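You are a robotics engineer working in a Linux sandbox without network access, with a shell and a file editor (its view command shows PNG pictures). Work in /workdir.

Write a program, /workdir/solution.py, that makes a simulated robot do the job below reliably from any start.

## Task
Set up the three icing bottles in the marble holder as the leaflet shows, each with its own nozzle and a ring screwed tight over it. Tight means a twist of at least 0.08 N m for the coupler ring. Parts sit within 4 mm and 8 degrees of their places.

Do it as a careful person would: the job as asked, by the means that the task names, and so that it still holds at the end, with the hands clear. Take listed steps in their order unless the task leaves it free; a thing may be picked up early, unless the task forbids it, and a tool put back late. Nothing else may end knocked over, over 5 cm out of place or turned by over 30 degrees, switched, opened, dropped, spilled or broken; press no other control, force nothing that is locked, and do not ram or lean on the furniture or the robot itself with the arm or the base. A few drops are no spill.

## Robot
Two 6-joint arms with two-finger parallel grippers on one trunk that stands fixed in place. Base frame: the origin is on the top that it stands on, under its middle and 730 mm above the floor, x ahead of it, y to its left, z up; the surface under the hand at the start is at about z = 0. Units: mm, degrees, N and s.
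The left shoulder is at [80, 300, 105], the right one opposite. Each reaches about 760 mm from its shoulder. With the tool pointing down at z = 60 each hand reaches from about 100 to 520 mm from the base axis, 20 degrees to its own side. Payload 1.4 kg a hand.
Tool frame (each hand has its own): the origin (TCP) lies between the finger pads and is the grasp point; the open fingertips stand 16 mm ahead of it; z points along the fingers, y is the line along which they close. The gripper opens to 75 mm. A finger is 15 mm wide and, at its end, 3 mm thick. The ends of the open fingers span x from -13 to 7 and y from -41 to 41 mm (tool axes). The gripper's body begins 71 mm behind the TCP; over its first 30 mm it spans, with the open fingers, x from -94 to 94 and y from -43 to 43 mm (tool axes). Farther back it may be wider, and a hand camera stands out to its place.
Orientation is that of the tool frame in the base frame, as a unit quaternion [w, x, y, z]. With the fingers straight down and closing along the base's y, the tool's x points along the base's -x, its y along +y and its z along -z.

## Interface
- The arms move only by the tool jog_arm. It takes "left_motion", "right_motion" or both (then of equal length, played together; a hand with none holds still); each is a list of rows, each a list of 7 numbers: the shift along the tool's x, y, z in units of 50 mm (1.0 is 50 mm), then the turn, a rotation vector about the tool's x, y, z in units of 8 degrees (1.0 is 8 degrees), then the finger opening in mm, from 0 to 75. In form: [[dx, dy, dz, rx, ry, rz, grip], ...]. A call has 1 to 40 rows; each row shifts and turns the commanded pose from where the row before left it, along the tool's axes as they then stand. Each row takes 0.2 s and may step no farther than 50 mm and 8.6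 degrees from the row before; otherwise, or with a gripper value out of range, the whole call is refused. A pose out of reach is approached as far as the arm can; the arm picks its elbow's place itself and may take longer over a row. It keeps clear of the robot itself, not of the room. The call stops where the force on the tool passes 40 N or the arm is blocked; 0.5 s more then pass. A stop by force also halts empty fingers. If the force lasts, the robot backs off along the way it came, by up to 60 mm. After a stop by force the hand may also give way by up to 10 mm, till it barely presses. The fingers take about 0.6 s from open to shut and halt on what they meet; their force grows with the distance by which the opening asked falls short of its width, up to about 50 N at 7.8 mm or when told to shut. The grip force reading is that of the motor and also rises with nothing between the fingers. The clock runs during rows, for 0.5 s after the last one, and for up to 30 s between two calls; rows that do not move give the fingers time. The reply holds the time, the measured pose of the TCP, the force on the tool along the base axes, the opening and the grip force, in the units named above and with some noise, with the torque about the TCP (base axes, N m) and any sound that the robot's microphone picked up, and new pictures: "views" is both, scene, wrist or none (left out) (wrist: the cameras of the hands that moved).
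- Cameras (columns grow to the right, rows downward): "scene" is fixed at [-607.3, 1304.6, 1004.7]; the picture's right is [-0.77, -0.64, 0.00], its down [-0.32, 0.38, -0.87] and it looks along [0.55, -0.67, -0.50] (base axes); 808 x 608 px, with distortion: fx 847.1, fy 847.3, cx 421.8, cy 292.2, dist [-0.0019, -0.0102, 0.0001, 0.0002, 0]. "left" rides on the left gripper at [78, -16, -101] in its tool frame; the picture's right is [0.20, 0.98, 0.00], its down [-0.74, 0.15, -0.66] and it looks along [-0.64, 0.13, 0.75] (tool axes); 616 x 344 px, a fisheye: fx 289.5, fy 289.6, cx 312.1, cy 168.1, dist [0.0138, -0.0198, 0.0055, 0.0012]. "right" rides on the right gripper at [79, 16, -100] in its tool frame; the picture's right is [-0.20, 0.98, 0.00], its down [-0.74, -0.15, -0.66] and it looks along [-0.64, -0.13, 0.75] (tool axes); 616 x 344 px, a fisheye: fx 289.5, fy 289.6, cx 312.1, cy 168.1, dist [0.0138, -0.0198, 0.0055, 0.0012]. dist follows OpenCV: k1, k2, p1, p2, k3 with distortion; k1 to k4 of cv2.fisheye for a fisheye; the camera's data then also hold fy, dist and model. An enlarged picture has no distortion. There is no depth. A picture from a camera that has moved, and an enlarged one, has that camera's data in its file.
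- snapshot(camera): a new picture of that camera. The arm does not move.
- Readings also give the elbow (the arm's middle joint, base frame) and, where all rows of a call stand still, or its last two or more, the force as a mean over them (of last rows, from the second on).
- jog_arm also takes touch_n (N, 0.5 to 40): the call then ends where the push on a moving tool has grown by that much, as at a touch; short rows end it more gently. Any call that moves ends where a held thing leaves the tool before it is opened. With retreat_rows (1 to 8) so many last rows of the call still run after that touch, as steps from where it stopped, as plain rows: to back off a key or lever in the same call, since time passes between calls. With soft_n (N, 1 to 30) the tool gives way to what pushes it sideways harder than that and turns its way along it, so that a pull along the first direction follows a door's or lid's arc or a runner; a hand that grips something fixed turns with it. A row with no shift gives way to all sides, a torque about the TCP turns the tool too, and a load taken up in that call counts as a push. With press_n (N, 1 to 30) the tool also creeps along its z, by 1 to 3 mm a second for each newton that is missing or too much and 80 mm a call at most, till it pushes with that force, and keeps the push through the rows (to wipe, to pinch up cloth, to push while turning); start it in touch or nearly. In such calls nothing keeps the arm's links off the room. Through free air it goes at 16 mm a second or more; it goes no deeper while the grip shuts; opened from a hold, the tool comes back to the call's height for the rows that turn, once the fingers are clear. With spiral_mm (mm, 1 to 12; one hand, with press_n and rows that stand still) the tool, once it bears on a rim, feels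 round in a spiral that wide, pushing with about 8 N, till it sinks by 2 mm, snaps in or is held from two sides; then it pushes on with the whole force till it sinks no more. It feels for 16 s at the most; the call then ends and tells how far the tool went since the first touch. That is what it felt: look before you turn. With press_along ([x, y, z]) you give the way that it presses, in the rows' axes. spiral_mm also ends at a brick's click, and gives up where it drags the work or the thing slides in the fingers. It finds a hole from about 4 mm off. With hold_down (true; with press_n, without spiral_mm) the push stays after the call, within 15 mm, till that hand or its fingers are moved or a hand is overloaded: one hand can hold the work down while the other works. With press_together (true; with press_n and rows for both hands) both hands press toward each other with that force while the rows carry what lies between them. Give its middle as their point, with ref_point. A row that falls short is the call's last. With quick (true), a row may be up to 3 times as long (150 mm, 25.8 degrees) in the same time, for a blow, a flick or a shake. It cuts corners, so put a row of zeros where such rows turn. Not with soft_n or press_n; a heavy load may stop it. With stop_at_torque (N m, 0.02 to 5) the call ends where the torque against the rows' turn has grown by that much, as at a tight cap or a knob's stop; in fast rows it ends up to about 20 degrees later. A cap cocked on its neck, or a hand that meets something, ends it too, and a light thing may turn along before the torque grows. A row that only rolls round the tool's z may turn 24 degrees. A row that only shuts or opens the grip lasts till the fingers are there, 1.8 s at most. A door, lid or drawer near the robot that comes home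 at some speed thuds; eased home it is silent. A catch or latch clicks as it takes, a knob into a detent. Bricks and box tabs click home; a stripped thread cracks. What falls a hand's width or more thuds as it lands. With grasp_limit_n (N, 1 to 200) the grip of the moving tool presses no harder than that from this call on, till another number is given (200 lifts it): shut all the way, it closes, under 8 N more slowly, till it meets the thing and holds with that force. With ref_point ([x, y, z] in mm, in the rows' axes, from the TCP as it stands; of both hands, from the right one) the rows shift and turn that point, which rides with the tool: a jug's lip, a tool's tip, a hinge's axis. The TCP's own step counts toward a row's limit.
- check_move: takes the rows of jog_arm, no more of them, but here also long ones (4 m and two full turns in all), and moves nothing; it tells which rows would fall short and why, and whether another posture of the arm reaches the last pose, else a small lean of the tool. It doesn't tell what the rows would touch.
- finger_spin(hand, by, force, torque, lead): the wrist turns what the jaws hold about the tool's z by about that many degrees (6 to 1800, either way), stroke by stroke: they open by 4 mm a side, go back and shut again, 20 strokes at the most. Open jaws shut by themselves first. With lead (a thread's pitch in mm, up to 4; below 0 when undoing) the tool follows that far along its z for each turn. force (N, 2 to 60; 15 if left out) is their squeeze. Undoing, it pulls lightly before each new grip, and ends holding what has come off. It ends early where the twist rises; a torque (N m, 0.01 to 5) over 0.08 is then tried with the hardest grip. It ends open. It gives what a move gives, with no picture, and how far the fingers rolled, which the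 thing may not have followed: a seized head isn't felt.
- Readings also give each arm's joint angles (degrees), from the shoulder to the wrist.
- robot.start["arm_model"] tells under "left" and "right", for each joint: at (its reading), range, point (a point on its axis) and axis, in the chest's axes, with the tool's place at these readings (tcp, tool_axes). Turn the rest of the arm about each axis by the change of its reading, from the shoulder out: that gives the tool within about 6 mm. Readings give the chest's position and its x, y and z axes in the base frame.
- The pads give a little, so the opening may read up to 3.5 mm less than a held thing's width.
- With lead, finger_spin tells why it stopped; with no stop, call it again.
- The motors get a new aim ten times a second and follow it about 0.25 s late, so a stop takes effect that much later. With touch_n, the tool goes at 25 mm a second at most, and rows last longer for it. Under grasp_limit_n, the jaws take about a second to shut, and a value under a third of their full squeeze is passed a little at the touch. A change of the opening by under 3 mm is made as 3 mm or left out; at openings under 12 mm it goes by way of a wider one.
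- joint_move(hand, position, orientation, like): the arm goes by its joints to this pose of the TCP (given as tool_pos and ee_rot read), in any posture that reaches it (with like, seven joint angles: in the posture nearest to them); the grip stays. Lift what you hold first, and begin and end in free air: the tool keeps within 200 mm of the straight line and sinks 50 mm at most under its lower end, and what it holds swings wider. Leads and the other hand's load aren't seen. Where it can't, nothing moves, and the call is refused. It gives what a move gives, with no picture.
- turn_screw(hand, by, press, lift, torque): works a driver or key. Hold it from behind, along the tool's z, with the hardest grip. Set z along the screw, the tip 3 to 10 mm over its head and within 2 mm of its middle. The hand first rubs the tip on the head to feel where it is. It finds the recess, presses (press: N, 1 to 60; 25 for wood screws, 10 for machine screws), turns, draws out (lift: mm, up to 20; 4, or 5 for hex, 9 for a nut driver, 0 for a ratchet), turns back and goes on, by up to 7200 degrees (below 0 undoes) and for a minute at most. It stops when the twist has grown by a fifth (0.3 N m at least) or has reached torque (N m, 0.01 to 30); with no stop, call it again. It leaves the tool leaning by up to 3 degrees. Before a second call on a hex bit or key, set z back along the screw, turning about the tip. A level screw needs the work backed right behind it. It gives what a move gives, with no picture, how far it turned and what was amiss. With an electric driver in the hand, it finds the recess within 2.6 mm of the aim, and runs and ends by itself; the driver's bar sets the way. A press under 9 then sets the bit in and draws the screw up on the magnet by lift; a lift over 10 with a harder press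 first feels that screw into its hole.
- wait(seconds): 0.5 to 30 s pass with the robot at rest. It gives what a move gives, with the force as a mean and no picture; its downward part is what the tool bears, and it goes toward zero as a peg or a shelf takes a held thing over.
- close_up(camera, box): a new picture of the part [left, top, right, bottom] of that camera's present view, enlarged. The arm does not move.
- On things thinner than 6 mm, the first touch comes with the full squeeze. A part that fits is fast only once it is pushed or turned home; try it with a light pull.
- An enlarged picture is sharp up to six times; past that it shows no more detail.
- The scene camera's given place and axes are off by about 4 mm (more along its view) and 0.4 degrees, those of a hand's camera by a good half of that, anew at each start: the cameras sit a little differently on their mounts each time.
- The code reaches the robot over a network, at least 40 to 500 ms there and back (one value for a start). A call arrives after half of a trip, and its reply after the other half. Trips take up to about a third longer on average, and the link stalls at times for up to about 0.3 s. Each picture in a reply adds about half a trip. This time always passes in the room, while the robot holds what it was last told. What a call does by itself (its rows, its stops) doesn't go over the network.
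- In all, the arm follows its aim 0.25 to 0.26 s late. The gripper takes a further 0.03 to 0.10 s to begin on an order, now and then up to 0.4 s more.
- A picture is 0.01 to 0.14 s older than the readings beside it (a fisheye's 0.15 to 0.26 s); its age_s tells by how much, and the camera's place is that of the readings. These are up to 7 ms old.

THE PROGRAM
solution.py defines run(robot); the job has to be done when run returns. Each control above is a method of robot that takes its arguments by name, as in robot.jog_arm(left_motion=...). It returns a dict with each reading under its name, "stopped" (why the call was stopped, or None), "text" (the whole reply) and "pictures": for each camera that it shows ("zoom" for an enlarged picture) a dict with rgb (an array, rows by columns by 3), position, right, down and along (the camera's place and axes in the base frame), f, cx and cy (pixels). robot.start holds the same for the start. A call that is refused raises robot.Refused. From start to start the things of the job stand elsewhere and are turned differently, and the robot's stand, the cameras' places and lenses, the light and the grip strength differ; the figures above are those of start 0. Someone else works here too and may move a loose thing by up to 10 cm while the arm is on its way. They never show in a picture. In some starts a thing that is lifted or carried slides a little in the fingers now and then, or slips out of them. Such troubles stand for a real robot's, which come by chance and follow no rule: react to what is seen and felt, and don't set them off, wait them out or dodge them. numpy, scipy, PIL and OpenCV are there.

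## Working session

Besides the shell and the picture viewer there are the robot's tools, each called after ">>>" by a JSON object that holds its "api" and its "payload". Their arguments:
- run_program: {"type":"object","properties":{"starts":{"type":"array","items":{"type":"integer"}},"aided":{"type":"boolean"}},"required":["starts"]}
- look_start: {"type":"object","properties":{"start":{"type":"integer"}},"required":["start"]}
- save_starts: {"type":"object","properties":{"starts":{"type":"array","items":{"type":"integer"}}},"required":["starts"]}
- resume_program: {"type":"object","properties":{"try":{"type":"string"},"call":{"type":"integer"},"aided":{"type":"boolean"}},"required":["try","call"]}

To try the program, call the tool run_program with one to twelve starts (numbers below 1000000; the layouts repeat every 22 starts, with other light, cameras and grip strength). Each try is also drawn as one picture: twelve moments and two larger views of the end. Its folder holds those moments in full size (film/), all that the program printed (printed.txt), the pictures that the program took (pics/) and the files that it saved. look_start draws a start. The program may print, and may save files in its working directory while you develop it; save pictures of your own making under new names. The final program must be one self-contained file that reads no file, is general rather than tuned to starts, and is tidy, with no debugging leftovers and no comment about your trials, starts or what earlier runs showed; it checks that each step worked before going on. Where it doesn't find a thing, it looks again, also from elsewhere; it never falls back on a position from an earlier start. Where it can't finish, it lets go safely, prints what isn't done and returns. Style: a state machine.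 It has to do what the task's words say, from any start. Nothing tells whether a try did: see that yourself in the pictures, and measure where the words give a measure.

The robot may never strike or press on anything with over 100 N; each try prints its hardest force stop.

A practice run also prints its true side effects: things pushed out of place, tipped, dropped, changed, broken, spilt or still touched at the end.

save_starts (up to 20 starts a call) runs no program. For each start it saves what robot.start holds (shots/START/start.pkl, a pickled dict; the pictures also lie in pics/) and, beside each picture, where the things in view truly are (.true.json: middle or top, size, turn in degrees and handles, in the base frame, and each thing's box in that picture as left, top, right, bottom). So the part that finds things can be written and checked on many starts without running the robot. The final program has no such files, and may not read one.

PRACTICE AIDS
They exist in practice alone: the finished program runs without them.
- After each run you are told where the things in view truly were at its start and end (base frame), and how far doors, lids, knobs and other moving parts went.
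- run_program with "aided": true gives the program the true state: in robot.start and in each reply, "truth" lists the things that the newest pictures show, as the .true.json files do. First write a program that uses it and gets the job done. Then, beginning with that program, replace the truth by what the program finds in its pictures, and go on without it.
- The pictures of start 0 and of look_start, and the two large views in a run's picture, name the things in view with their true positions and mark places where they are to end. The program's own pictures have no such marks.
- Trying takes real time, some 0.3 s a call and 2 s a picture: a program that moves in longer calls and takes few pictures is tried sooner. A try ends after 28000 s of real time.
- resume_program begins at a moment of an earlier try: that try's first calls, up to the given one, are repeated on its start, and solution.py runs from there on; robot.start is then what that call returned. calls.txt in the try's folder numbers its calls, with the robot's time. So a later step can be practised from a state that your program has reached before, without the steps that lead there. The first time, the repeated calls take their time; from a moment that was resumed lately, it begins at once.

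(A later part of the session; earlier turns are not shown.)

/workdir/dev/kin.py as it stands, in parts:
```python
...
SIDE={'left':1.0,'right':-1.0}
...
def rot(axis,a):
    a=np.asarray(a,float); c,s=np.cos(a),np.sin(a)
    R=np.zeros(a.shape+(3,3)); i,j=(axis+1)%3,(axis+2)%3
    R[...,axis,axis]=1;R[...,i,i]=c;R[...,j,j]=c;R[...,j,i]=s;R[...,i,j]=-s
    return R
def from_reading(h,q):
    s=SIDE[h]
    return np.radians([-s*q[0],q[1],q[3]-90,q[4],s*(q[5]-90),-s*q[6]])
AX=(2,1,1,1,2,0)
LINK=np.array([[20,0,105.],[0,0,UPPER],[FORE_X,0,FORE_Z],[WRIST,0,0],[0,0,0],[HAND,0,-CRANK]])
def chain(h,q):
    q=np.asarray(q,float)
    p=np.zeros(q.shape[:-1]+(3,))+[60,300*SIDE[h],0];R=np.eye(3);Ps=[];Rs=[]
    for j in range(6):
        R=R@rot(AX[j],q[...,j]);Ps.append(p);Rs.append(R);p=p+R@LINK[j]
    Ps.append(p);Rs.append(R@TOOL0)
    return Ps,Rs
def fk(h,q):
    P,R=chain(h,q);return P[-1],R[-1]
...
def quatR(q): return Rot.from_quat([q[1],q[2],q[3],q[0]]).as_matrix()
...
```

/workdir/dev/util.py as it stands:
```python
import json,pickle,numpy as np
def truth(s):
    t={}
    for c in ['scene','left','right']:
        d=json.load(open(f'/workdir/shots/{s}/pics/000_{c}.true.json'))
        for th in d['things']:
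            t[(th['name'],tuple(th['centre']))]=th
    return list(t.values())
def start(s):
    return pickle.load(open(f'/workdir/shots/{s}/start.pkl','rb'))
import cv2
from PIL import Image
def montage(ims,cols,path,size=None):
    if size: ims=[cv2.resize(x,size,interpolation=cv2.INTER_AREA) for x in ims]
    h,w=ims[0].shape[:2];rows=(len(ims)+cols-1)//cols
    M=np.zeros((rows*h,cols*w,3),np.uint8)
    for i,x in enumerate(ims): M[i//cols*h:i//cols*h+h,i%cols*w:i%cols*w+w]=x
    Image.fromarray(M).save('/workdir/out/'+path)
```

View /workdir/out/a.png

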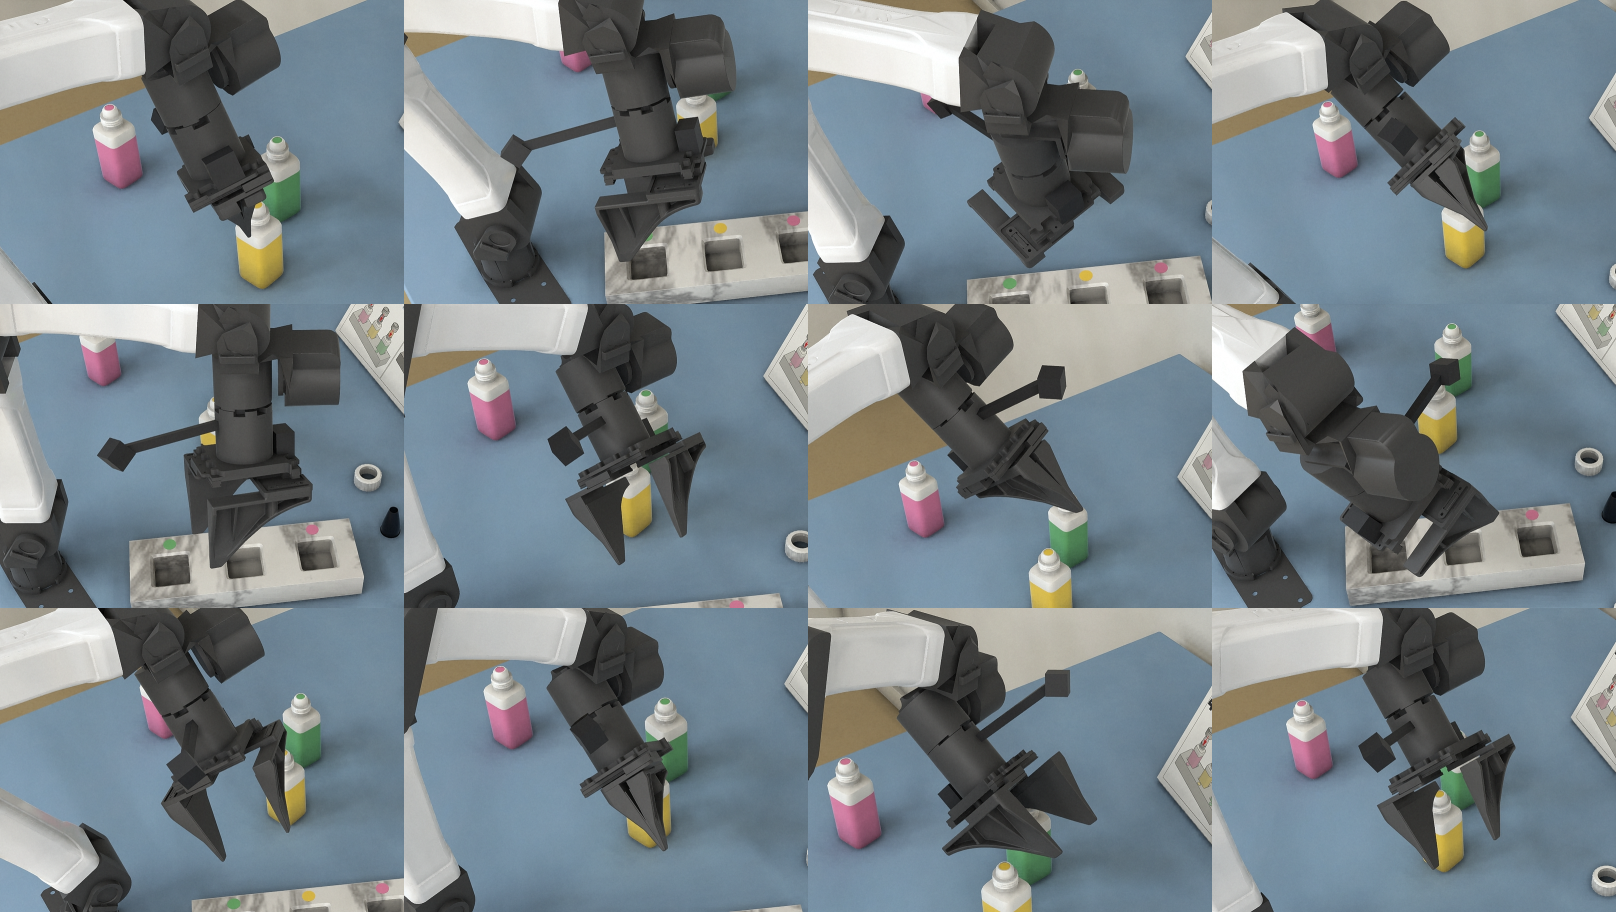

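View /workdir/out/b.png

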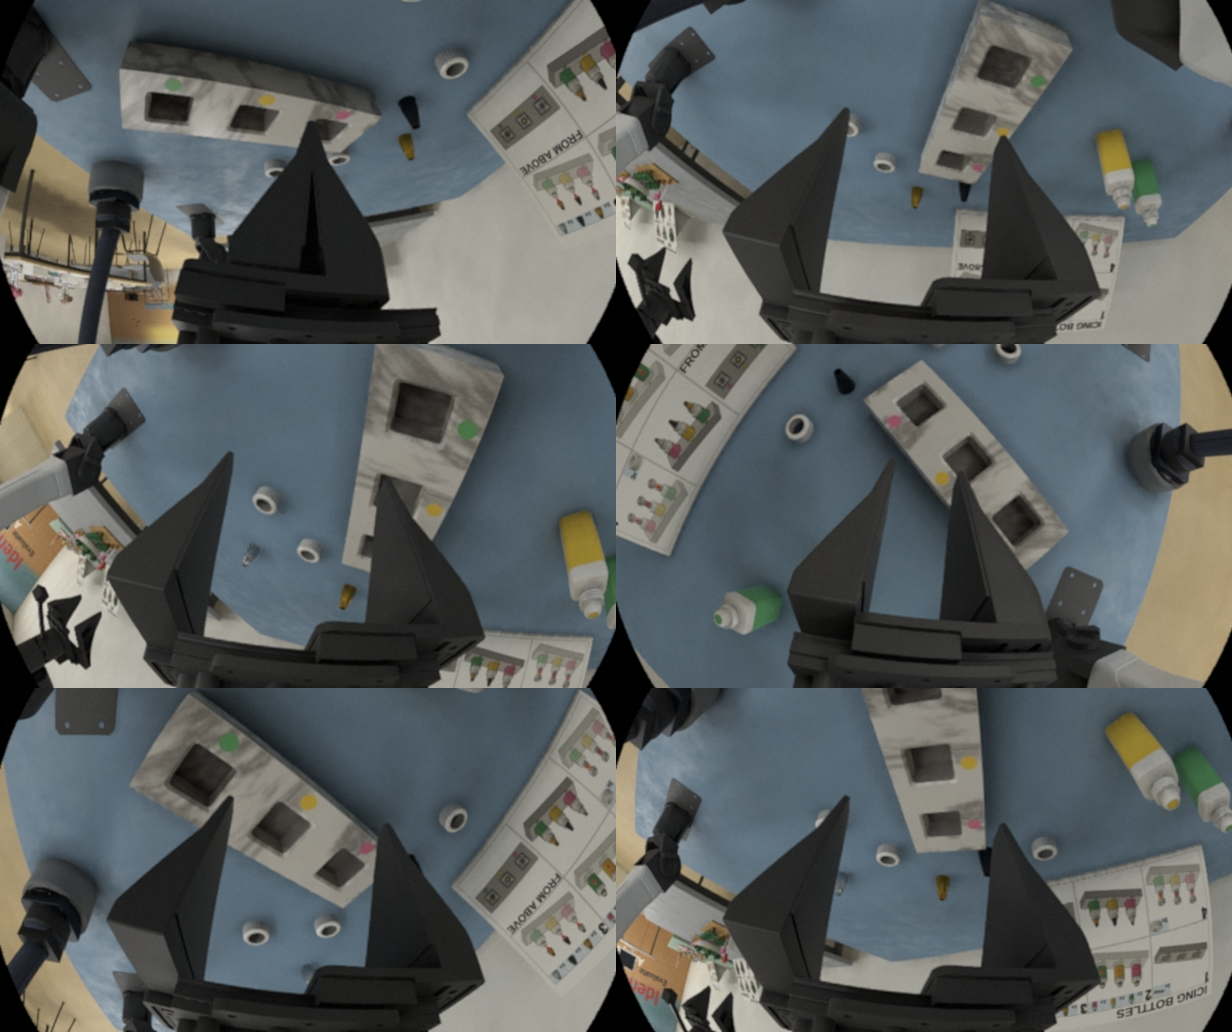

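View /workdir/out/c.png

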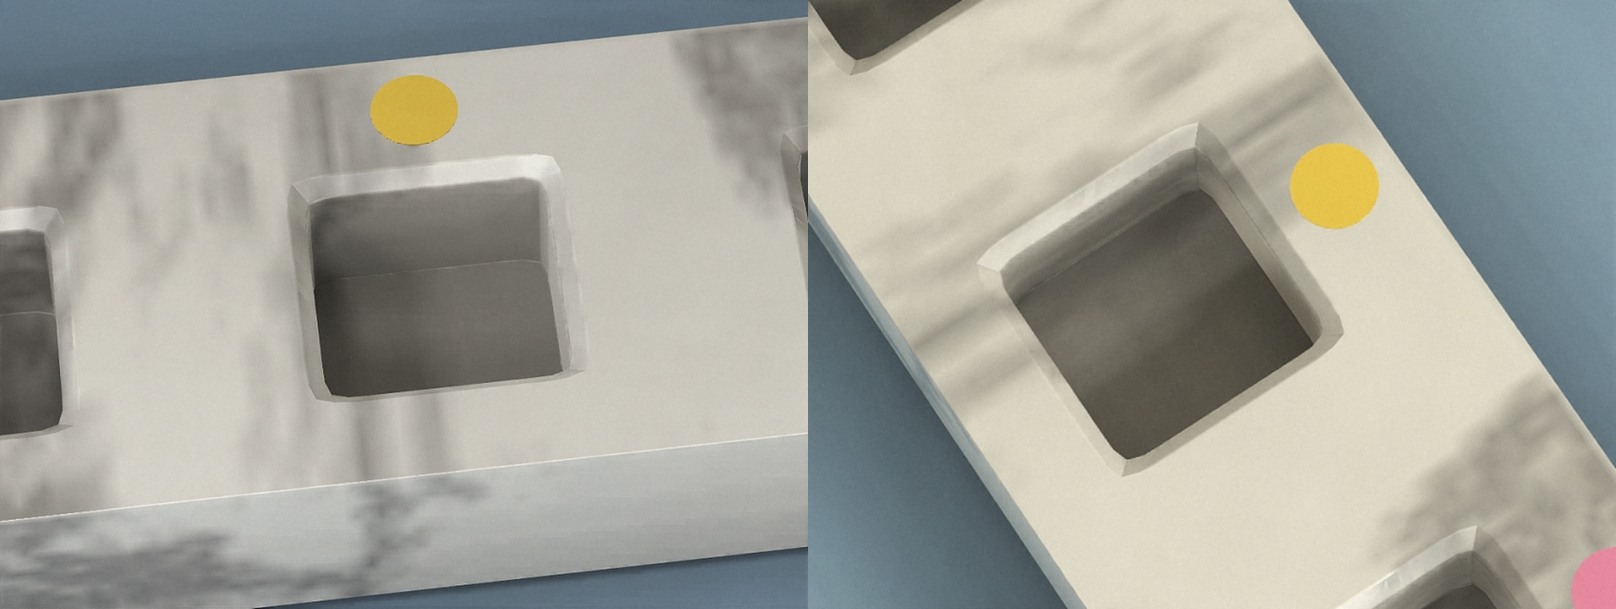

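```bash
cd /workdir/dev; cat >> util.py <<'EOF'
def proj(p,X):
    d=np.asarray(X,float)-p['position'];x=d@p['right'];y=d@p['down'];z=d@p['along']
    fy=p.get('fy',p['f']);k=p.get('dist')
    if p.get('model')=='fisheye':
        r=np.hypot(x,y)+1e-9;t=np.arctan2(r,z);t2=t*t;s=t*(1+t2*(k[0]+t2*(k[1]+t2*(k[2]+t2*k[3]))))/r;x=x*s;y=y*s
    else:
        x=x/z;y=y/z
        if k is not None:
            r2=x*x+y*y;s=1+r2*(k[0]+r2*k[1]);x,y=x*s+2*k[2]*x*y+k[3]*(r2+2*x*x),y*s+k[2]*(r2+2*y*y)+2*k[3]*x*y
    return np.stack([p['cx']+p['f']*x,p['cy']+fy*y],-1)
def rectify(p,o,u,v,xr,yr,s,grid=None):
    xs=np.arange(xr[0],xr[1],1/s);ys=np.arange(yr[1],yr[0],-1/s)
    X=np.array(o)+xs[None,:,None]*np.array(u)+ys[:,None,None]*np.array(v)
    uv=proj(p,X).astype(np.float32)
    im=cv2.remap(p['rgb'],uv[...,0],uv[...,1],cv2.INTER_LINEAR)
    if grid:
        ov=im.copy()
        for x in range(int(np.ceil(xr[0]/grid)*grid),int(xr[1]),grid):
            c=int((x-xr[0])*s);cv2.line(ov,(c,0),(c,9999),(255,0,0),1)
        for y in range(int(np.ceil(yr[0]/grid)*grid),int(yr[1]),grid):
            c=int((yr[1]-y)*s);cv2.line(ov,(0,c),(9999,c),(255,0,0),1)
        im=cv2.addWeighted(im,.7,ov,.3,0)
        for x in range(int(np.ceil(xr[0]/grid)*grid),int(xr[1]),grid): cv2.putText(im,str(x),(int((x-xr[0])*s)+1,10),0,.35,(255,255,0),1)
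        for y in range(int(np.ceil(yr[0]/grid)*grid),int(yr[1]),grid): cv2.putText(im,str(y),(0,int((yr[1]-y)*s)-1),0,.35,(255,255,0),1)
    return im
def fixcam(s,p):
    # true scene camera pose from the boxes
    from scipy.optimize import least_squares
    from scipy.spatial.transform import Rotation as Rot
    T=json.load(open(f'/workdir/shots/{s}/pics/000_scene.true.json'))['things'];p0=start(s)['pictures']['scene']
    def mk(p,x):
        R=Rot.from_rotvec(x[3:]).as_matrix();q=dict(p);q['position']=p['position']+x[:3]
        for k in('right','down','along'): q[k]=R@p[k]
        return q
    def f(x):
        q=mk(p0,x);out=[]
        for t in T:
            if 'ring' not in t['name'] and 'holder' not in t['name']: continue
            a=np.radians(t['yaw'])
            if 'ring' in t['name']:
                an=np.linspace(0,6.28,30);L=np.array([[18*np.cos(b),18*np.sin(b),z] for b in an for z in(-9,8)])
            else: L=np.array([[i,j,k] for i in(-.5,.5) for j in(-.5,.5) for k in(-.5,.5)])*t['size']
            uv=proj(q,L@Rot.from_rotvec([0,0,a]).as_matrix().T+t['centre'])
            out+=list(np.r_[uv.min(0),uv.max(0)]-t['box'])
        return np.r_[out,x[:3]/5,x[3:]/.007]
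    r=least_squares(f,np.zeros(6),loss='soft_l1');return mk(p,r.x),r
EOF
python3 -c "
from util import *
np.set_printoptions(precision=2,suppress=True,linewidth=200)
D=pickle.load(open('../runs/005_start9/data.pkl','rb'));E=pickle.load(open('../runs/005_start34/data.pkl','rb'))
ims=[]
for s,X in((9,D),(34,E)):
    t=X['truth'][0];a=np.radians(t['yaw']);p,r=fixcam(s,X['zoom'][0]);print(r.x[:3],np.degrees(r.x[3:]),r.fun)
    ims.append(rectify(p,t['centre'][:2]+[38],[np.cos(a),np.sin(a),0],[-np.sin(a),np.cos(a),0],(-150,150),(-55,55),5,10))
montage(ims,1,'a.png')
a=pickle.load(open('../runs/003_start7/zooms.pkl','rb')); b=pickle.load(open('../runs/003_start21/zooms.pkl','rb'))
g=lambda d,i:[v for k,v in d.items() if k[0]==i][0]
for s,d,i in((21,b,3),(21,b,4),(7,a,9),(7,a,1),(21,b,5)):
    t,p=g(d,i);p,r=fixcam(s,p);v=np.array(t['centre'])-p['position'];print(t['name'],'elev',np.degrees(np.arcsin(-v[2]/np.linalg.norm(v))),'az',np.degrees(np.arctan2(v[1],v[0]))-t['yaw'])
"
```

```text
[-1.96  0.8  -1.67] [-0.03  0.18  0.12] [-0.2  -0.21  0.38  0.24  0.35  0.15 -0.64 -0.33  0.73  0.79 -1.03 -0.42  1.27  0.38 -0.85 -0.41 -0.39  0.16 -0.33 -0.07  0.46  0.31]
[-1.15 -1.59 -4.05] [-0.09  0.09 -0.48] [ 0.97 -0.79  0.08  0.69  0.    0.12  0.33 -0.47  0.6   0.99 -0.59 -0.18 -0.18  0.36 -1.2  -0.54 -0.23 -0.32 -0.81 -0.24  0.22 -1.2 ]
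yellow icing bottle elev 42.45151765209317 az -206.22011544339745
black round nozzle elev 36.730782467783904 az -181.4251482101191
coupler ring elev 50.9898317650466 az 15.871675111931097
pink icing bottle elev 36.179170464543006 az 33.636728143035334
green icing bottle elev 33.49796499290333 az -60.92903540645804
```

View /workdir/out/a.png

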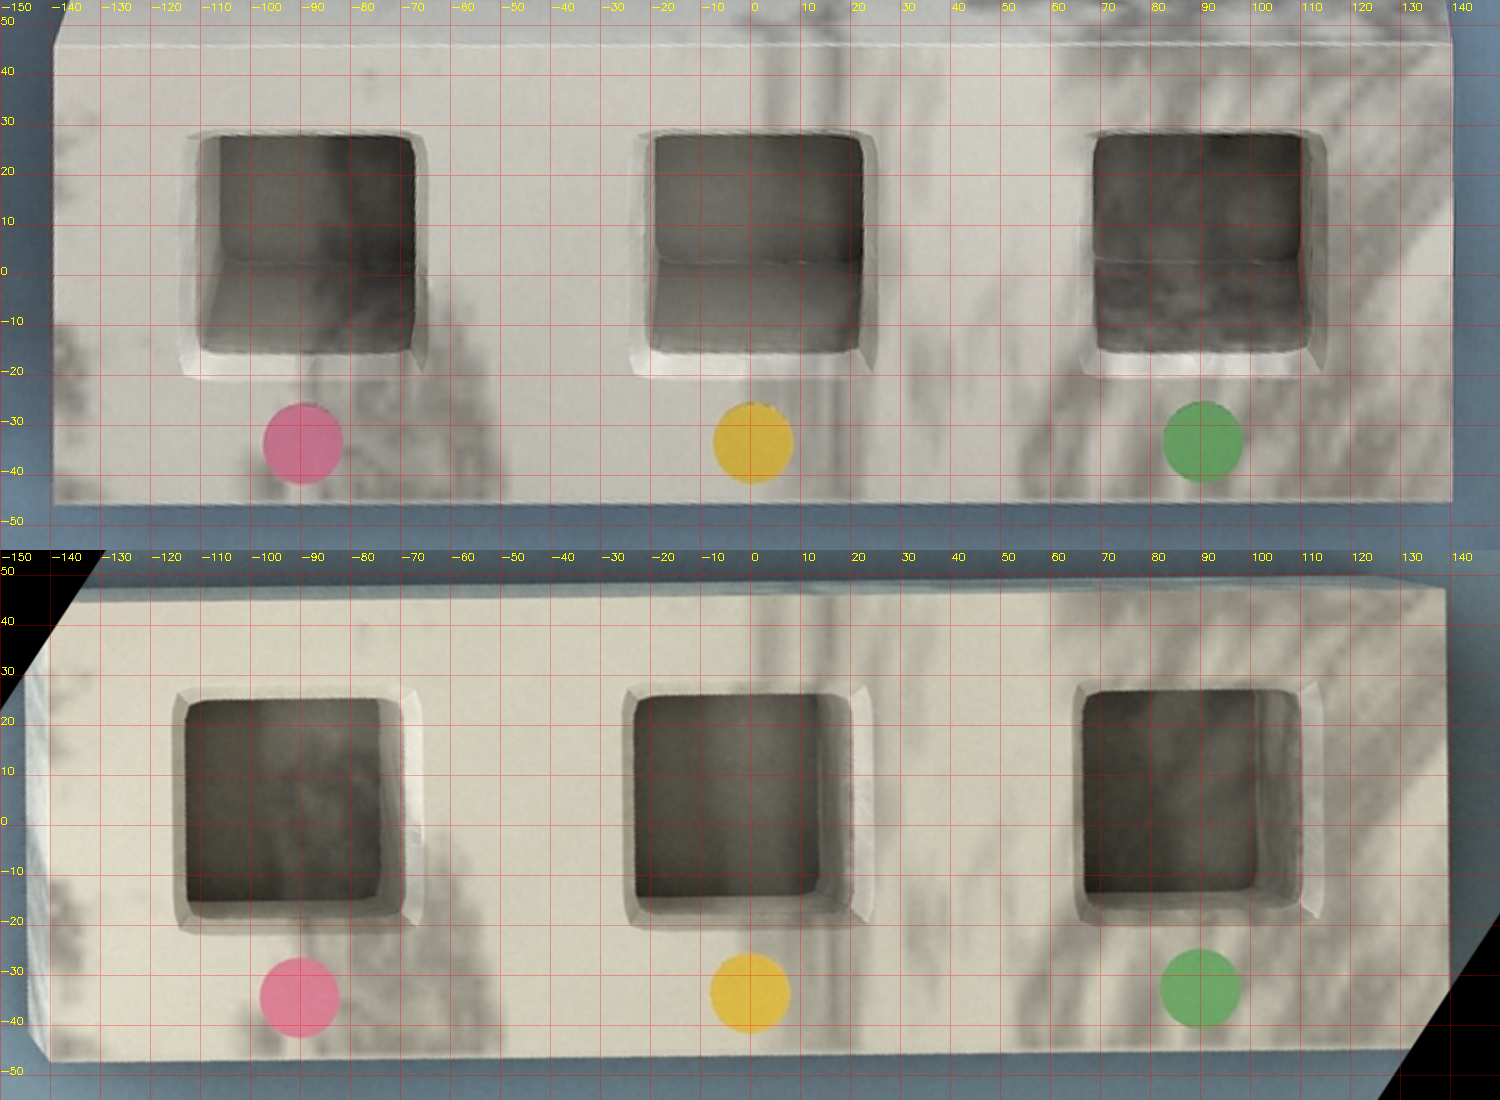

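```bash
cd /workdir/dev; python3 -c "
from util import *
a=pickle.load(open('../runs/003_start7/zooms.pkl','rb')); b=pickle.load(open('../runs/003_start21/zooms.pkl','rb'))
g=lambda d,i:[v for k,v in d.items() if k[0]==i][0]
ims=[]
for s,d,i,sc,xr,yr in((21,b,5,6,(-40,40),(-20,130)),(21,b,4,12,(-20,20),(-15,60)),(7,a,9,10,(-24,24),(-35,55))):
    t,p=g(d,i);p,r=fixcam(s,p);v=np.array(t['centre'])-p['position'];u=np.array([v[1],-v[0],0]);u/=np.linalg.norm(u)
    ims.append(rectify(p,t['centre'][:2]+[0],u,[0,0,1],xr,yr,sc,10 if sc<8 else 5))
montage(ims,3,'a.png')
"
```

```text
(no output)
```

View /workdir/out/a.png

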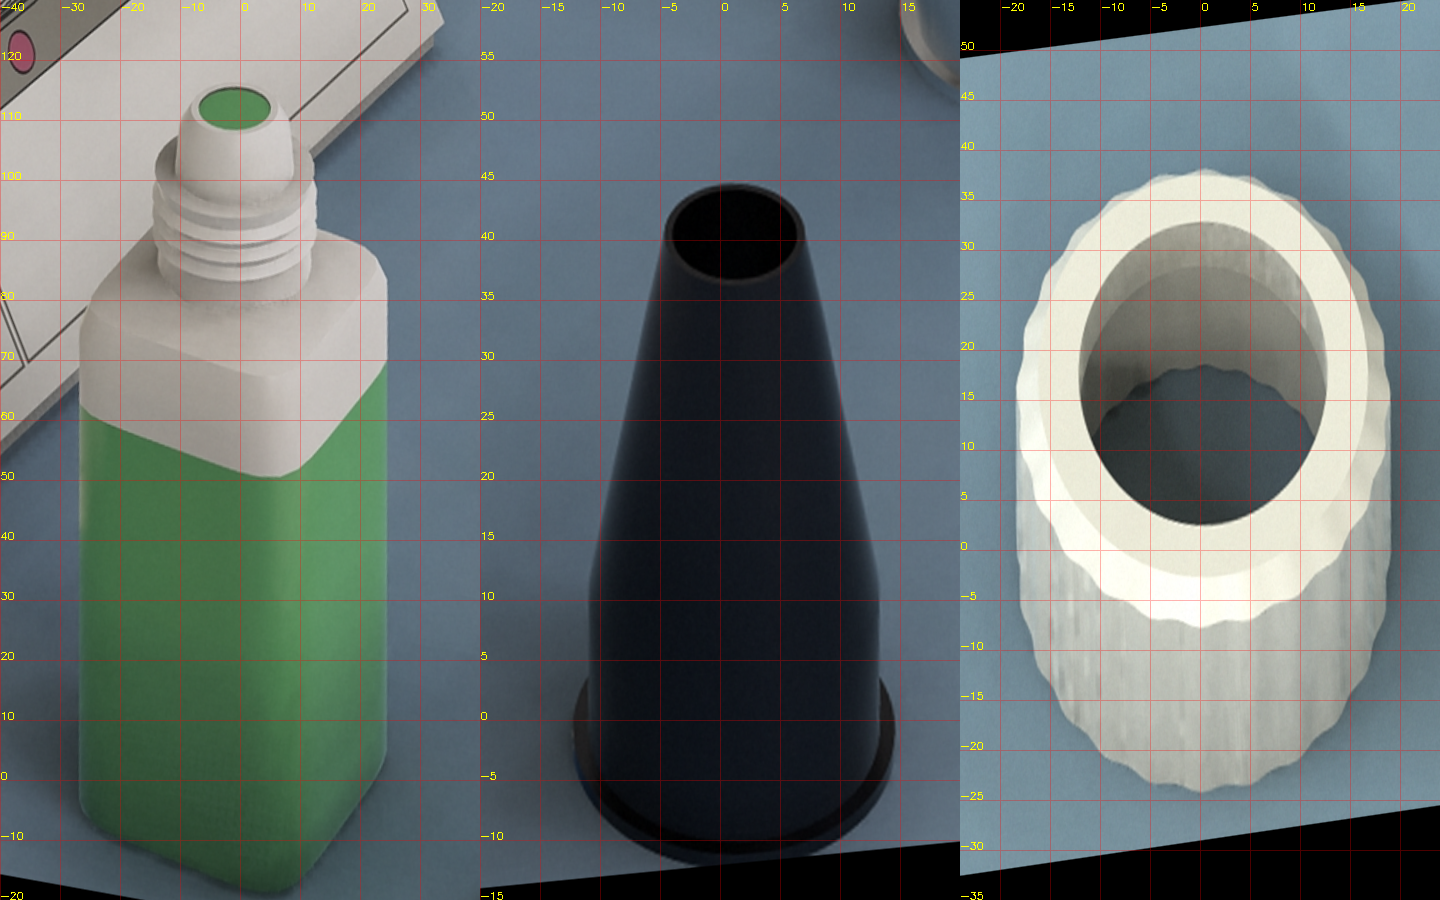

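```bash
cd /workdir/dev; cat > vis0.py <<'EOF'
import numpy as np, cv2
from scipy.spatial import ConvexHull
from scipy.spatial.transform import Rotation
def frame(p=(0,0,0),R=None):
    T=np.eye(4);T[:3,3]=p
    if R is not None:T[:3,:3]=R
    return T
def apply(T,X): return X@T[:3,:3].T+T[:3,3]
def nudged(T,x): return frame(T[:3,3]+x[:3],Rotation.from_rotvec(x[3:]).as_matrix()@T[:3,:3])
def offset(A,B): return np.r_[A[:3,3]-B[:3,3],Rotation.from_matrix(A[:3,:3]@B[:3,:3].T).as_rotvec()]
inv=np.linalg.inv
class View:
    def __init__(s,p,pose=None):
        s.rgb=p['rgb'];s.pose=frame(p['position'],Rotation.from_matrix(np.c_[p['right'],p['down'],p['along']]).as_matrix()) if pose is None else pose
        s.f=np.array([p['f'],p.get('fy',p['f'])]);s.c=np.array([p['cx'],p['cy']]);s.k=p.get('dist',np.zeros(5));s.fish=p.get('model')=='fisheye'
        s.log=np.log(cv2.GaussianBlur(s.rgb.astype(np.float32),(0,0),0.7)+20)
    def project(s,X):
        d=(X-s.pose[:3,3])@s.pose[:3,:3];r=np.hypot(d[...,0],d[...,1])+1e-9;k=s.k
        if s.fish: t=np.minimum(np.arctan2(r,d[...,2]),1.5);t2=t*t;t=t*(1+t2*(k[0]+t2*(k[1]+t2*(k[2]+t2*k[3]))))
        else: t=np.minimum(r/np.maximum(d[...,2],1e-6),2);t2=t*t;t=t*(1+t2*(k[0]+t2*k[1]))
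        return s.c+s.f*d[...,:2]*(t/r)[...,None]
def sample(im,uv):
    m=uv.astype(np.float32).reshape(len(uv),-1,2)
    return cv2.remap(im,m,None,cv2.INTER_LINEAR,borderMode=cv2.BORDER_REPLICATE).reshape(uv.shape[:-1]+im.shape[2:])
def circle(r,z,c=(0,0),n=24):
    a=np.arange(n)*2*np.pi/n;return np.c_[c[0]+r*np.cos(a),c[1]+r*np.sin(a),np.full(n,z)]
def holder_contour(eye):
    segs=[]
    B=np.array([[-140,-46],[140,-46],[140,46],[-140,46.]])
    for i in range(4):
        a,b=B[i],B[(i+1)%4];n=np.array([b[1]-a[1],a[0]-b[0]]);front=(eye[:2]-a)@n>0
        z=0 if front else 38
        segs.append((np.r_[a,z],np.r_[b,z],6,[1,0,-.9]))
    for k,w in((-1,[.5,-1,.5]),(0,[.5,.5,-1]),(1,[-.5,1,-.5])):
        c=circle(8.05,38,(90*k,-34),16)
        for i in range(16): segs.append((c[i],c[(i+1)%16],9,w))
        S=np.array([[-1,-1],[1,-1],[1,1],[-1,1]])*21.75+[90*k,4]
        for i in range(4):
            a,b=S[i],S[(i+1)%4];n=np.array([b[1]-a[1],a[0]-b[0]])/43.5
            a,b=a*.88+b*.12,b*.88+a*.12
            if (eye[:2]-a)@n>eye[2]-35: segs.append((np.r_[a+3*n,38],np.r_[b+3*n,38],5,[-.2,-.2,-.2]))
            else: segs.append((np.r_[a,35],np.r_[b,35],5,[-.2,-.2,-.2]))
    X=[];T=[];W=[]
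    for a,b,st,w in segs:
        L=np.linalg.norm(b-a);n=max(1,int(L/st))
        for t in (np.arange(n)+.5)/n: X.append(a+t*(b-a));T.append((b-a)/L);W.append(w)
    return np.array(X),np.array(T),np.array(W)
def fit_holder(v,T0,mask):
    gx=cv2.Sobel(v.log,cv2.CV_32F,1,0)/8;gy=cv2.Sobel(v.log,cv2.CV_32F,0,1)/8
    gx[mask]=0;gy[mask]=0
    def geo(T):
        X,Tn,W=holder_contour(apply(inv(T),v.pose[:3,3]));Xw=apply(T,X);uv=v.project(Xw);t=v.project(apply(T,X+Tn*.1))-uv
        t/=np.linalg.norm(t,axis=1)[:,None];return Xw,uv,np.c_[-t[:,1],t[:,0]],W
    bx,by=cv2.GaussianBlur(gx,(0,0),1.5),cv2.GaussianBlur(gy,(0,0),1.5)
    best=(-1e9,)
    g=np.arange(-50,51,2.5);S=np.stack(np.meshgrid(g,g),-1).reshape(-1,2)
    eye=v.pose[:3,3];ax=T0[:3,3]-eye;dist=np.linalg.norm(ax);ax/=dist
    for roll in np.radians([-6,-3,0,3,6]):
      for dz in(-15,0,15):
        T=nudged(T0,np.r_[ax*dz,ax*roll]);Xw,uv,n,W=geo(T);U=uv[:,None]+S
        r=((sample(bx,U)*n[:,None,:1]+sample(by,U)*n[:,None,1:])*-W[:,None]).sum(-1)
        sc=np.tanh(r/.03).sum(0);i=sc.argmax()
        if sc[i]>best[0]: best=(sc[i],T,uv+S[i],Xw)
    _,T,tg,Xw=best
    from scipy.optimize import least_squares
    Xl=apply(inv(T),Xw);T=nudged(T,least_squares(lambda x:np.r_[(v.project(apply(nudged(T,x),Xl))-tg).ravel(),x[3:]*50],np.zeros(6)).x)
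    lin=cv2.GaussianBlur(v.rgb.astype(np.float32),(0,0),0.7)
    for rng in(8,6,4,3,2,2,1.5,1.5):
        Xw,uv,n,W=geo(T);s=np.arange(-2*rng,2*rng+.1,.5);U=uv[:,None]+n[:,None]*s[None,:,None]
        r=((sample(gx,U)*n[:,None,:1]+sample(gy,U)*n[:,None,1:])*-W[:,None]).sum(-1)
        i=(r*np.exp(-.5*(s/rng)**2)).argmax(1);k=np.arange(len(i));st=r[k,i];d=s[i]
        ss=np.arange(-2.5,2.6,.5)
        for _ in range(2):
            C=sample(lin,uv[:,None]+n[:,None]*(d[:,None]+ss)[...,None]);dc=C[:,-1]-C[:,0]
            gr=np.maximum((np.diff(C,axis=1)*dc[:,None]).sum(-1),0)**2+1e-9;d=d+(gr*(ss[1:]-.25)).sum(1)/gr.sum(1)
        ok=(st>.015)&(sample(mask.astype(np.float32),uv)<.01)
        J=np.stack([((v.project(Xw+e*.01)-uv)*n).sum(1)/.01 for e in np.eye(3)],1);J=np.c_[J,np.cross(Xw-T[:3,3],J)]
        w=ok/(1+(d/(rng*.35))**2)
        H=J.T@(J*w[:,None]);T=nudged(T,np.linalg.solve(H+np.diag([1e-3]*3+[100]*3),J.T@(w*d)))
    return T,H,np.median(np.abs(d[ok])),ok.sum(),uv,ok&(np.abs(d)<1)
EOF
cat > c1.py <<'EOF'
from util import *; from vis0 import *; from kin import *
import sys
np.set_printoptions(precision=1,suppress=True,linewidth=200)
for run in sys.argv[1:]:
    D=pickle.load(open(f'../runs/{run}/data.pkl','rb'))
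    t=D['truth'][0];Th=frame(t['centre'][:2]+[0],rot(2,np.radians(t['yaw'])));ims=[];out=[]
    for e in D['poses']:
        v=View(e['r']['pictures'][e['h']]);b=cv2.blur(v.rgb,(3,3)).astype(int)
        dark=((b.max(2)<np.percentile(b.max(2),60)*.55)&(b[...,2]-b[...,0]<12)).astype(np.uint8);n,l=cv2.connectedComponents(dark)
        m=np.isin(l,[x for x in set(l[-2])|{l[0,0],l[0,-1]} if x]);m[[0,-1]]=1;m[:,[0,-1]]=1;m=cv2.dilate(m.astype(np.uint8),np.ones((7,7)))>0
        T,H,med,n,uv,ok=fit_holder(v,Th,m)
        cam=Th@inv(T)@v.pose;o=offset(cam,v.pose);q=from_reading(e['h'],e['r'][e['h']+'_joint angles'])
        if run==sys.argv[1] and len(out)%3==0: print(e['h'][0],np.degrees(q).round(),o[:3],np.degrees(rot(2,-q[0])@o[3:]),'%.2f'%med,n,ok.sum())
        out.append(dict(h=e['h'],q=q,qc=e['q'],cam=cam,rep=v.pose,rel=inv(v.pose)@T,T=T,H=H,med=med,n=ok.sum(),r={k:x for k,x in e['r'].items() if k!='pictures'}))
        im=v.rgb.copy()
        for (x,y),k in zip(uv,ok): cv2.circle(im,(int(round(x)),int(round(y))),0,(0,255,0) if k else(255,0,0))
        ims.append(im)
    pickle.dump((Th,out),open(f'../runs/{run}/fit.pkl','wb'));print(run,[round(o['med'],1) for o in out if o['med']>.4])
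    montage(ims[:4],2,'a.png')
EOF
time python3 c1.py 005_start9 005_start34
```

```text
l [  2. -14.  21.  76. -24. 100.] [ 6.  -0.3  4. ] [-1.  -2.1 -2.3] 0.37 212 189
l [ 20. -22.  28.  80. -46. -86.] [-13.6   0.4   1.7] [-0.8 -2.8 -1.9] 0.17 152 148
l [  9. -21.  28.  65. -48. -68.] [-12.5   2.8  -2.3] [-0.2 -3.1 -1.7] 0.17 196 185
l [  13.  -26.   39.   57.  -37. -101.] [-13.1  -0.9   1.7] [-0.1 -2.4 -2.2] 0.19 182 180
l [  17.  -15.   13.   77.  -39. -102.] [-13.8  -1.5   2.9] [-0.1 -2.5 -2. ] 0.19 242 226
l [-15. -10.  10.  74. -20. -96.] [-12.2   5.    2.4] [-0.3 -1.8 -2.7] 0.19 224 222
l [ 12.  -1.  30.  71. -51. -44.] [-9.9  4.9 -3.3] [-1.3 -3.4 -1.3] 0.19 196 194
l [-29.  -3.  -7.  84. -11. -95.] [-7.1 10.6  3.7] [-1.  -1.3 -2.5] 0.22 229 226
l [  -3.  -12.    6.   68.  -34. -110.] [-14.9   2.1   1.4] [ 0.2 -2.4 -2.3] 0.18 188 182
l [  1. -20.  16.  76. -41. -83.] [-11.9   4.5  -0.1] [-0.3 -2.6 -2.1] 0.18 172 164
r [33. 17. -6. 68. 62. 22.] [-2.9 -4.7  1.7] [-2.9  0.6  0.1] 0.29 226 222
r [ 21.  13.  -4.  84.  54. -20.] [ -6.  -11.4   1. ] [-2.1 -0.1  0.6] 0.26 183 175
r [56. -4.  9. 68. 11.  1.] [ -2.4 -14.2  -2.3] [-2.6  0.4  0.2] 0.27 175 159
r [22. 18. -1. 68. 59. 31.] [-0.9 -0.9  5.5] [-3.   1.1  0.8] 0.26 178 172
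r [41. -9.  8. 67. 25.  2.] [ -7.4 -13.9  -4.9] [-2.3  0.1 -0.1] 0.24 203 186
005_start9 []
005_start34 []
real	0m54.726s
user	0m54.573s
sys	0m7.081s
```

```bash
cd /workdir/dev; cat > c2.py <<'EOF'
from util import *; from vis0 import *; from kin import *
from scipy.optimize import least_squares
import sys
np.set_printoptions(precision=2,suppress=True,linewidth=200)
MASS=[(1,1.47,[0,0,130]),(2,.98,[120,0,54]),(3,.47,[55,0,54]),(4,.40,[35,0,4]),(5,.55,[85,0,-3])]
def torques(h,q):
    P,R=chain(h,q);tau=np.zeros(6)
    for l,m,c in MASS:
        x=P[l]+R[l]@c
        for j in range(l+1): tau[j]+=np.cross(x-P[j],[0,0,-9.81*m])@R[j][:,AX[j]]/1000
    return tau
for run in sys.argv[1:]:
  Th,out=pickle.load(open(f'../runs/{run}/fit.pkl','rb'))
  for h in SIDE:
    O=[o for o in out if o['h']==h]
    prev=np.radians([SIDE[h]*30,-20,0,70,0,0])
    for o in O:
        o['tau']=torques(h,o['q']);o['dir']=np.sign(o['q']-prev);prev=o['q']
        o['tool']=frame(o['r'][h+'_tool_pos'],quatR(o['r'][h+'_ee_rot']))
        w,V=np.linalg.eigh(inv(inv(o['H'])*.3+np.diag([.04]*3+[1e-6]*3)));o['S']=(V*np.sqrt(w)).T
    Ms=[inv(frame(*fk(h,o['q'])))@o['rep'] for o in O];M=Ms[0];dd=np.array([offset(m,M) for m in Ms]);M=nudged(M,dd.mean(0))
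    print(run,h,'mount',M[:3,3],dd.std(0)[:3])
    for name,use in(('off',[1,0,0,0]),('off+sag',[1,1,0,0]),('+sign',[1,1,1,0]),('+dir',[1,1,1,1])):
        def pred(x,o):
            dq=x[:6]+use[1]*x[6:12]*o['tau']+use[2]*x[12:18]*np.tanh(o['tau']/.01)+use[3]*x[18:24]*o['dir']
            return frame(*fk(h,o['q']+np.radians(dq)))@nudged(M,np.r_[x[24:27],np.radians(x[27:30])])
        def f(x):
            H=nudged(Th,np.r_[x[30:32],0,0,0,np.radians(x[32])])
            return np.r_[np.concatenate([o['S']@offset(pred(x,o)@o['rel'],H) for o in O]),x/np.r_[[3]*6,[.5]*3,[2]*3,[1]*12,[2.5]*3,[.3]*3,.3,.3,.3]]
        r=least_squares(f,np.zeros(33),loss='soft_l1');x=r.x;H=nudged(Th,np.r_[x[30:32],0,0,0,np.radians(x[32])])
        E=np.array([offset(H@inv(o['rel'])@inv(M),pred(x,o)@inv(M)) for o in O])
        print(' ',name,'cost %.0f'%r.cost,'tcp rms',np.sqrt((E[:,:3]**2).mean(0)),np.degrees(np.sqrt((E[:,3:]**2).mean(0))))
    print('  off',x[:6],'sag',x[6:12],'\n  sign',x[12:18],'dir',x[18:24],'mount',x[24:30])
EOF
time python3 c2.py 005_start9 005_start34
```

```text
005_start9 left mount [  77.79  -16.26 -100.56] [0.68 0.73 0.36]
  off cost 211 tcp rms [1.02 1.45 0.68] [0.34 0.25 0.14]
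  off+sag cost 162 tcp rms [0.94 1.45 0.61] [0.35 0.24 0.13]
  +sign cost 151 tcp rms [0.94 1.5  0.62] [0.37 0.23 0.14]
  +dir cost 110 tcp rms [0.78 1.52 0.63] [0.41 0.19 0.11]
  off [ 0.05 -0.43  0.31 -1.11 -1.15  3.11] sag [-0.    0.05 -0.03  0.54 -0.03  0.04] 
  sign [-0.   -0.05  0.03  0.09  0.14  0.12] dir [-0.14 -0.05  0.    0.02 -0.04 -0.02] mount [-0.51  1.97 -1.4  -0.19 -0.35 -0.02]
005_start9 right mount [  78.44   16.26 -101.05] [0.17 0.2  0.15]
  off cost 175 tcp rms [2.65 2.9  3.06] [0.85 0.44 0.35]
  off+sag cost 163 tcp rms [2.63 2.87 3.27] [0.84 0.43 0.34]
  +sign cost 158 tcp rms [2.73 2.8  3.21] [0.87 0.4  0.36]
  +dir cost 105 tcp rms [2.44 3.03 3.21] [0.94 0.43 0.28]
  off [-0.02  0.06 -1.6   1.51 -2.33 -0.79] sag [-0.    0.09  0.2   0.48 -0.28  0.31] 
  sign [ 0.    0.01 -0.16  0.15  0.22 -0.05] dir [-0.16 -0.15  0.03  0.06 -0.01 -0.09] mount [ 5.56  3.13 -4.38  0.32 -0.27 -0.06]
005_start34 left mount [  78.16  -16.   -100.56] [0.91 0.68 0.43]
  off cost 270 tcp rms [0.89 3.11 1.47] [0.85 0.24 0.2 ]
  off+sag cost 249 tcp rms [0.94 3.12 1.39] [0.87 0.24 0.2 ]
  +sign cost 240 tcp rms [0.91 3.16 1.43] [0.89 0.22 0.2 ]
  +dir cost 184 tcp rms [0.74 3.18 1.49] [0.91 0.21 0.13]
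  off [-1.2   0.19 -1.17  0.27  2.72  0.36] sag [ 0.   -0.02  0.18  0.01 -0.49  0.  ] 
  sign [-0.    0.02 -0.12  0.07  0.1  -0.14] dir [-0.16 -0.02 -0.04 -0.06 -0.07 -0.01] mount [ 1.35 -0.17  0.11 -0.13  0.02  0.  ]
005_start34 right mount [  78.29   16.2  -101.23] [0.29 0.24 0.18]
  off cost 157 tcp rms [0.6  1.31 1.36] [0.35 0.2  0.25]
  off+sag cost 112 tcp rms [1.52 1.04 1.54] [0.21 0.39 0.23]
  +sign cost 101 tcp rms [1.52 1.09 1.46] [0.21 0.4  0.23]
  +dir cost 72 tcp rms [1.2  1.32 1.24] [0.25 0.27 0.15]
  off [ 1.1  -0.99  0.79 -2.   -1.56  1.33] sag [ 0.    0.09 -0.01  0.21 -0.67  0.3 ] 
  sign [ 0.   -0.11  0.08 -0.19  0.17  0.13] dir [-0.11 -0.07 -0.06  0.02 -0.02 -0.08] mount [ 0.71 -0.55 -2.06 -0.1  -0.35  0.03]
real	0m35.875s
user	0m35.959s
sys	0m0.064s
```

```bash
cd /workdir/dev; cat > c3.py <<'EOF'
from util import *; from vis0 import *; from kin import *
import kin
from scipy.optimize import least_squares
np.set_printoptions(precision=2,suppress=True,linewidth=200)
views=[];allo=[]
for s,run in((9,'005_start9'),(34,'005_start34')):
  Th,out=pickle.load(open(f'../runs/{run}/fit.pkl','rb'));D=pickle.load(open(f'../runs/{run}/data.pkl','rb'));allo+=out
  for h in SIDE:
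    O=[(o,e) for o,e in zip(out,D['poses']) if o['h']==h]
    for o,e in O:
        w,V=np.linalg.eigh(inv(inv(o['H'])*.3+np.diag([.3]*3+[1e-5]*3)));o['S']=(V*np.sqrt(w)).T;o['M']=inv(frame(*fk(h,o['q'])))@o['rep']
    f=lambda x:np.r_[np.concatenate([o['S']@offset(frame(*fk(h,o['q']+np.radians(x[:6])))@nudged(o['M'],np.r_[x[6:9],np.radians(x[9:])])@o['rel'],Th) for o,e in O]),x/np.r_[[3]*6,[1.5]*3,[.3]*3]]
    x=least_squares(f,np.zeros(12),loss='soft_l1').x
    for o,e in O:
        P,R=chain(h,o['q']+np.radians(x[:6]));g=o['r'][h+'_finger_gap']
        if e.get('z') and (h=='left'): views.append((View(fixcam(s,e['z'])[0]),P,R,g))
        views.append((View(e['r']['pictures'][h],frame(P[-1],R[-1])@nudged(o['M'],np.r_[x[6:9],np.radians(x[9:])])),P,R,g)) if s==34 and h=='left' else 0
L0=kin.LINK.copy()
def f(x):
    kin.LINK[:]=L0;kin.LINK[5]+=x[:3];kin.LINK[3]+=x[3:6];kin.LINK[4,1:]+=x[6:8]
    return np.concatenate([fk(o['h'],o['q'])[0]-o['r'][o['h']+'_tool_pos'] for o in allo])
r=least_squares(f,np.zeros(8));print(r.x,r.fun.std(),f(np.zeros(8)).std())
for h in SIDE:
    Ms=np.array([inv(frame(o['r'][h+'_tool_pos'],quatR(o['r'][h+'_ee_rot'])))@o['rep'] for o in allo if o['h']==h]);print(Ms.mean(0)[:3,3],Ms.std(0)[:3,3])
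def carve(link,lo,hi,gap,st=2):
    ax=[np.arange(a,b,st) for a,b in zip(lo,hi)];G=np.stack(np.meshgrid(*ax,indexing='ij'),-1).astype(float);cnt=np.zeros(G.shape[:3])
    for v,P,R,g in views:
        if gap is not None and abs(g-gap)>3: continue
        c=cv2.blur(v.rgb,(3,3)).astype(int);bg=(c.max(2)-c.min(2)>28) if link<3 else (c.max(2)-c.min(2)>25)|(c.max(2)>135)
        if not v.fish: bg=cv2.erode(bg.astype(np.uint8),np.ones((5,5)))
        uv=v.project(G@R[link].T+P[link]).round().astype(int);ok=(uv[...,0]>=0)&(uv[...,1]>=0)&(uv[...,0]<bg.shape[1])&(uv[...,1]<bg.shape[0])
        cnt[ok]+=bg[uv[ok][:,1],uv[ok][:,0]]
    V=cnt<1;ims=[]
    for a,(i,j) in((1,(0,2)),(0,(1,2)),(2,(0,1))):
        t=V.sum(a).T;im=np.where(t>0,170-np.minimum(t*3,150),255).astype(np.uint8);k=4;im=cv2.cvtColor(np.kron(im,np.ones((k,k),np.uint8)),8)
        for x in range(-400,400,20):
            c=int((x-lo[i]+st/2)/st*k);cv2.line(im,(c,0),(c,999),(255,150,150));cv2.putText(im,str(x),(c,9),0,.3,(200,0,0))
            c=int((x-lo[j]+st/2)/st*k);cv2.line(im,(0,c),(999,c),(255,150,150));cv2.putText(im,str(x),(0,c),0,.3,(200,0,0))
        o=np.full((480,500,3),255,np.uint8);o[:im.shape[0],:im.shape[1]]=im[:480,:500];ims.append(o)
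    return ims
montage(carve(6,(-120,-110,-210),(110,110,30),75)+carve(3,(-60,-70,-70),(150,70,120),None)[:1]+carve(2,(-60,-70,-70),(300,70,130),None,3)[::2],3,'a.png')
EOF
time python3 c3.py
```

```text
[ 0.02  0.02  0.07 -0.09 -0.07 -0.35  0.07  0.34] 0.20021502223585572 0.2063609518110494
[  78.05  -16.11 -100.52] [0.79 0.68 0.37]
[  78.3    16.22 -101.06] [0.23 0.18 0.13]
real	0m28.980s
user	0m26.280s
sys	0m2.836s
```

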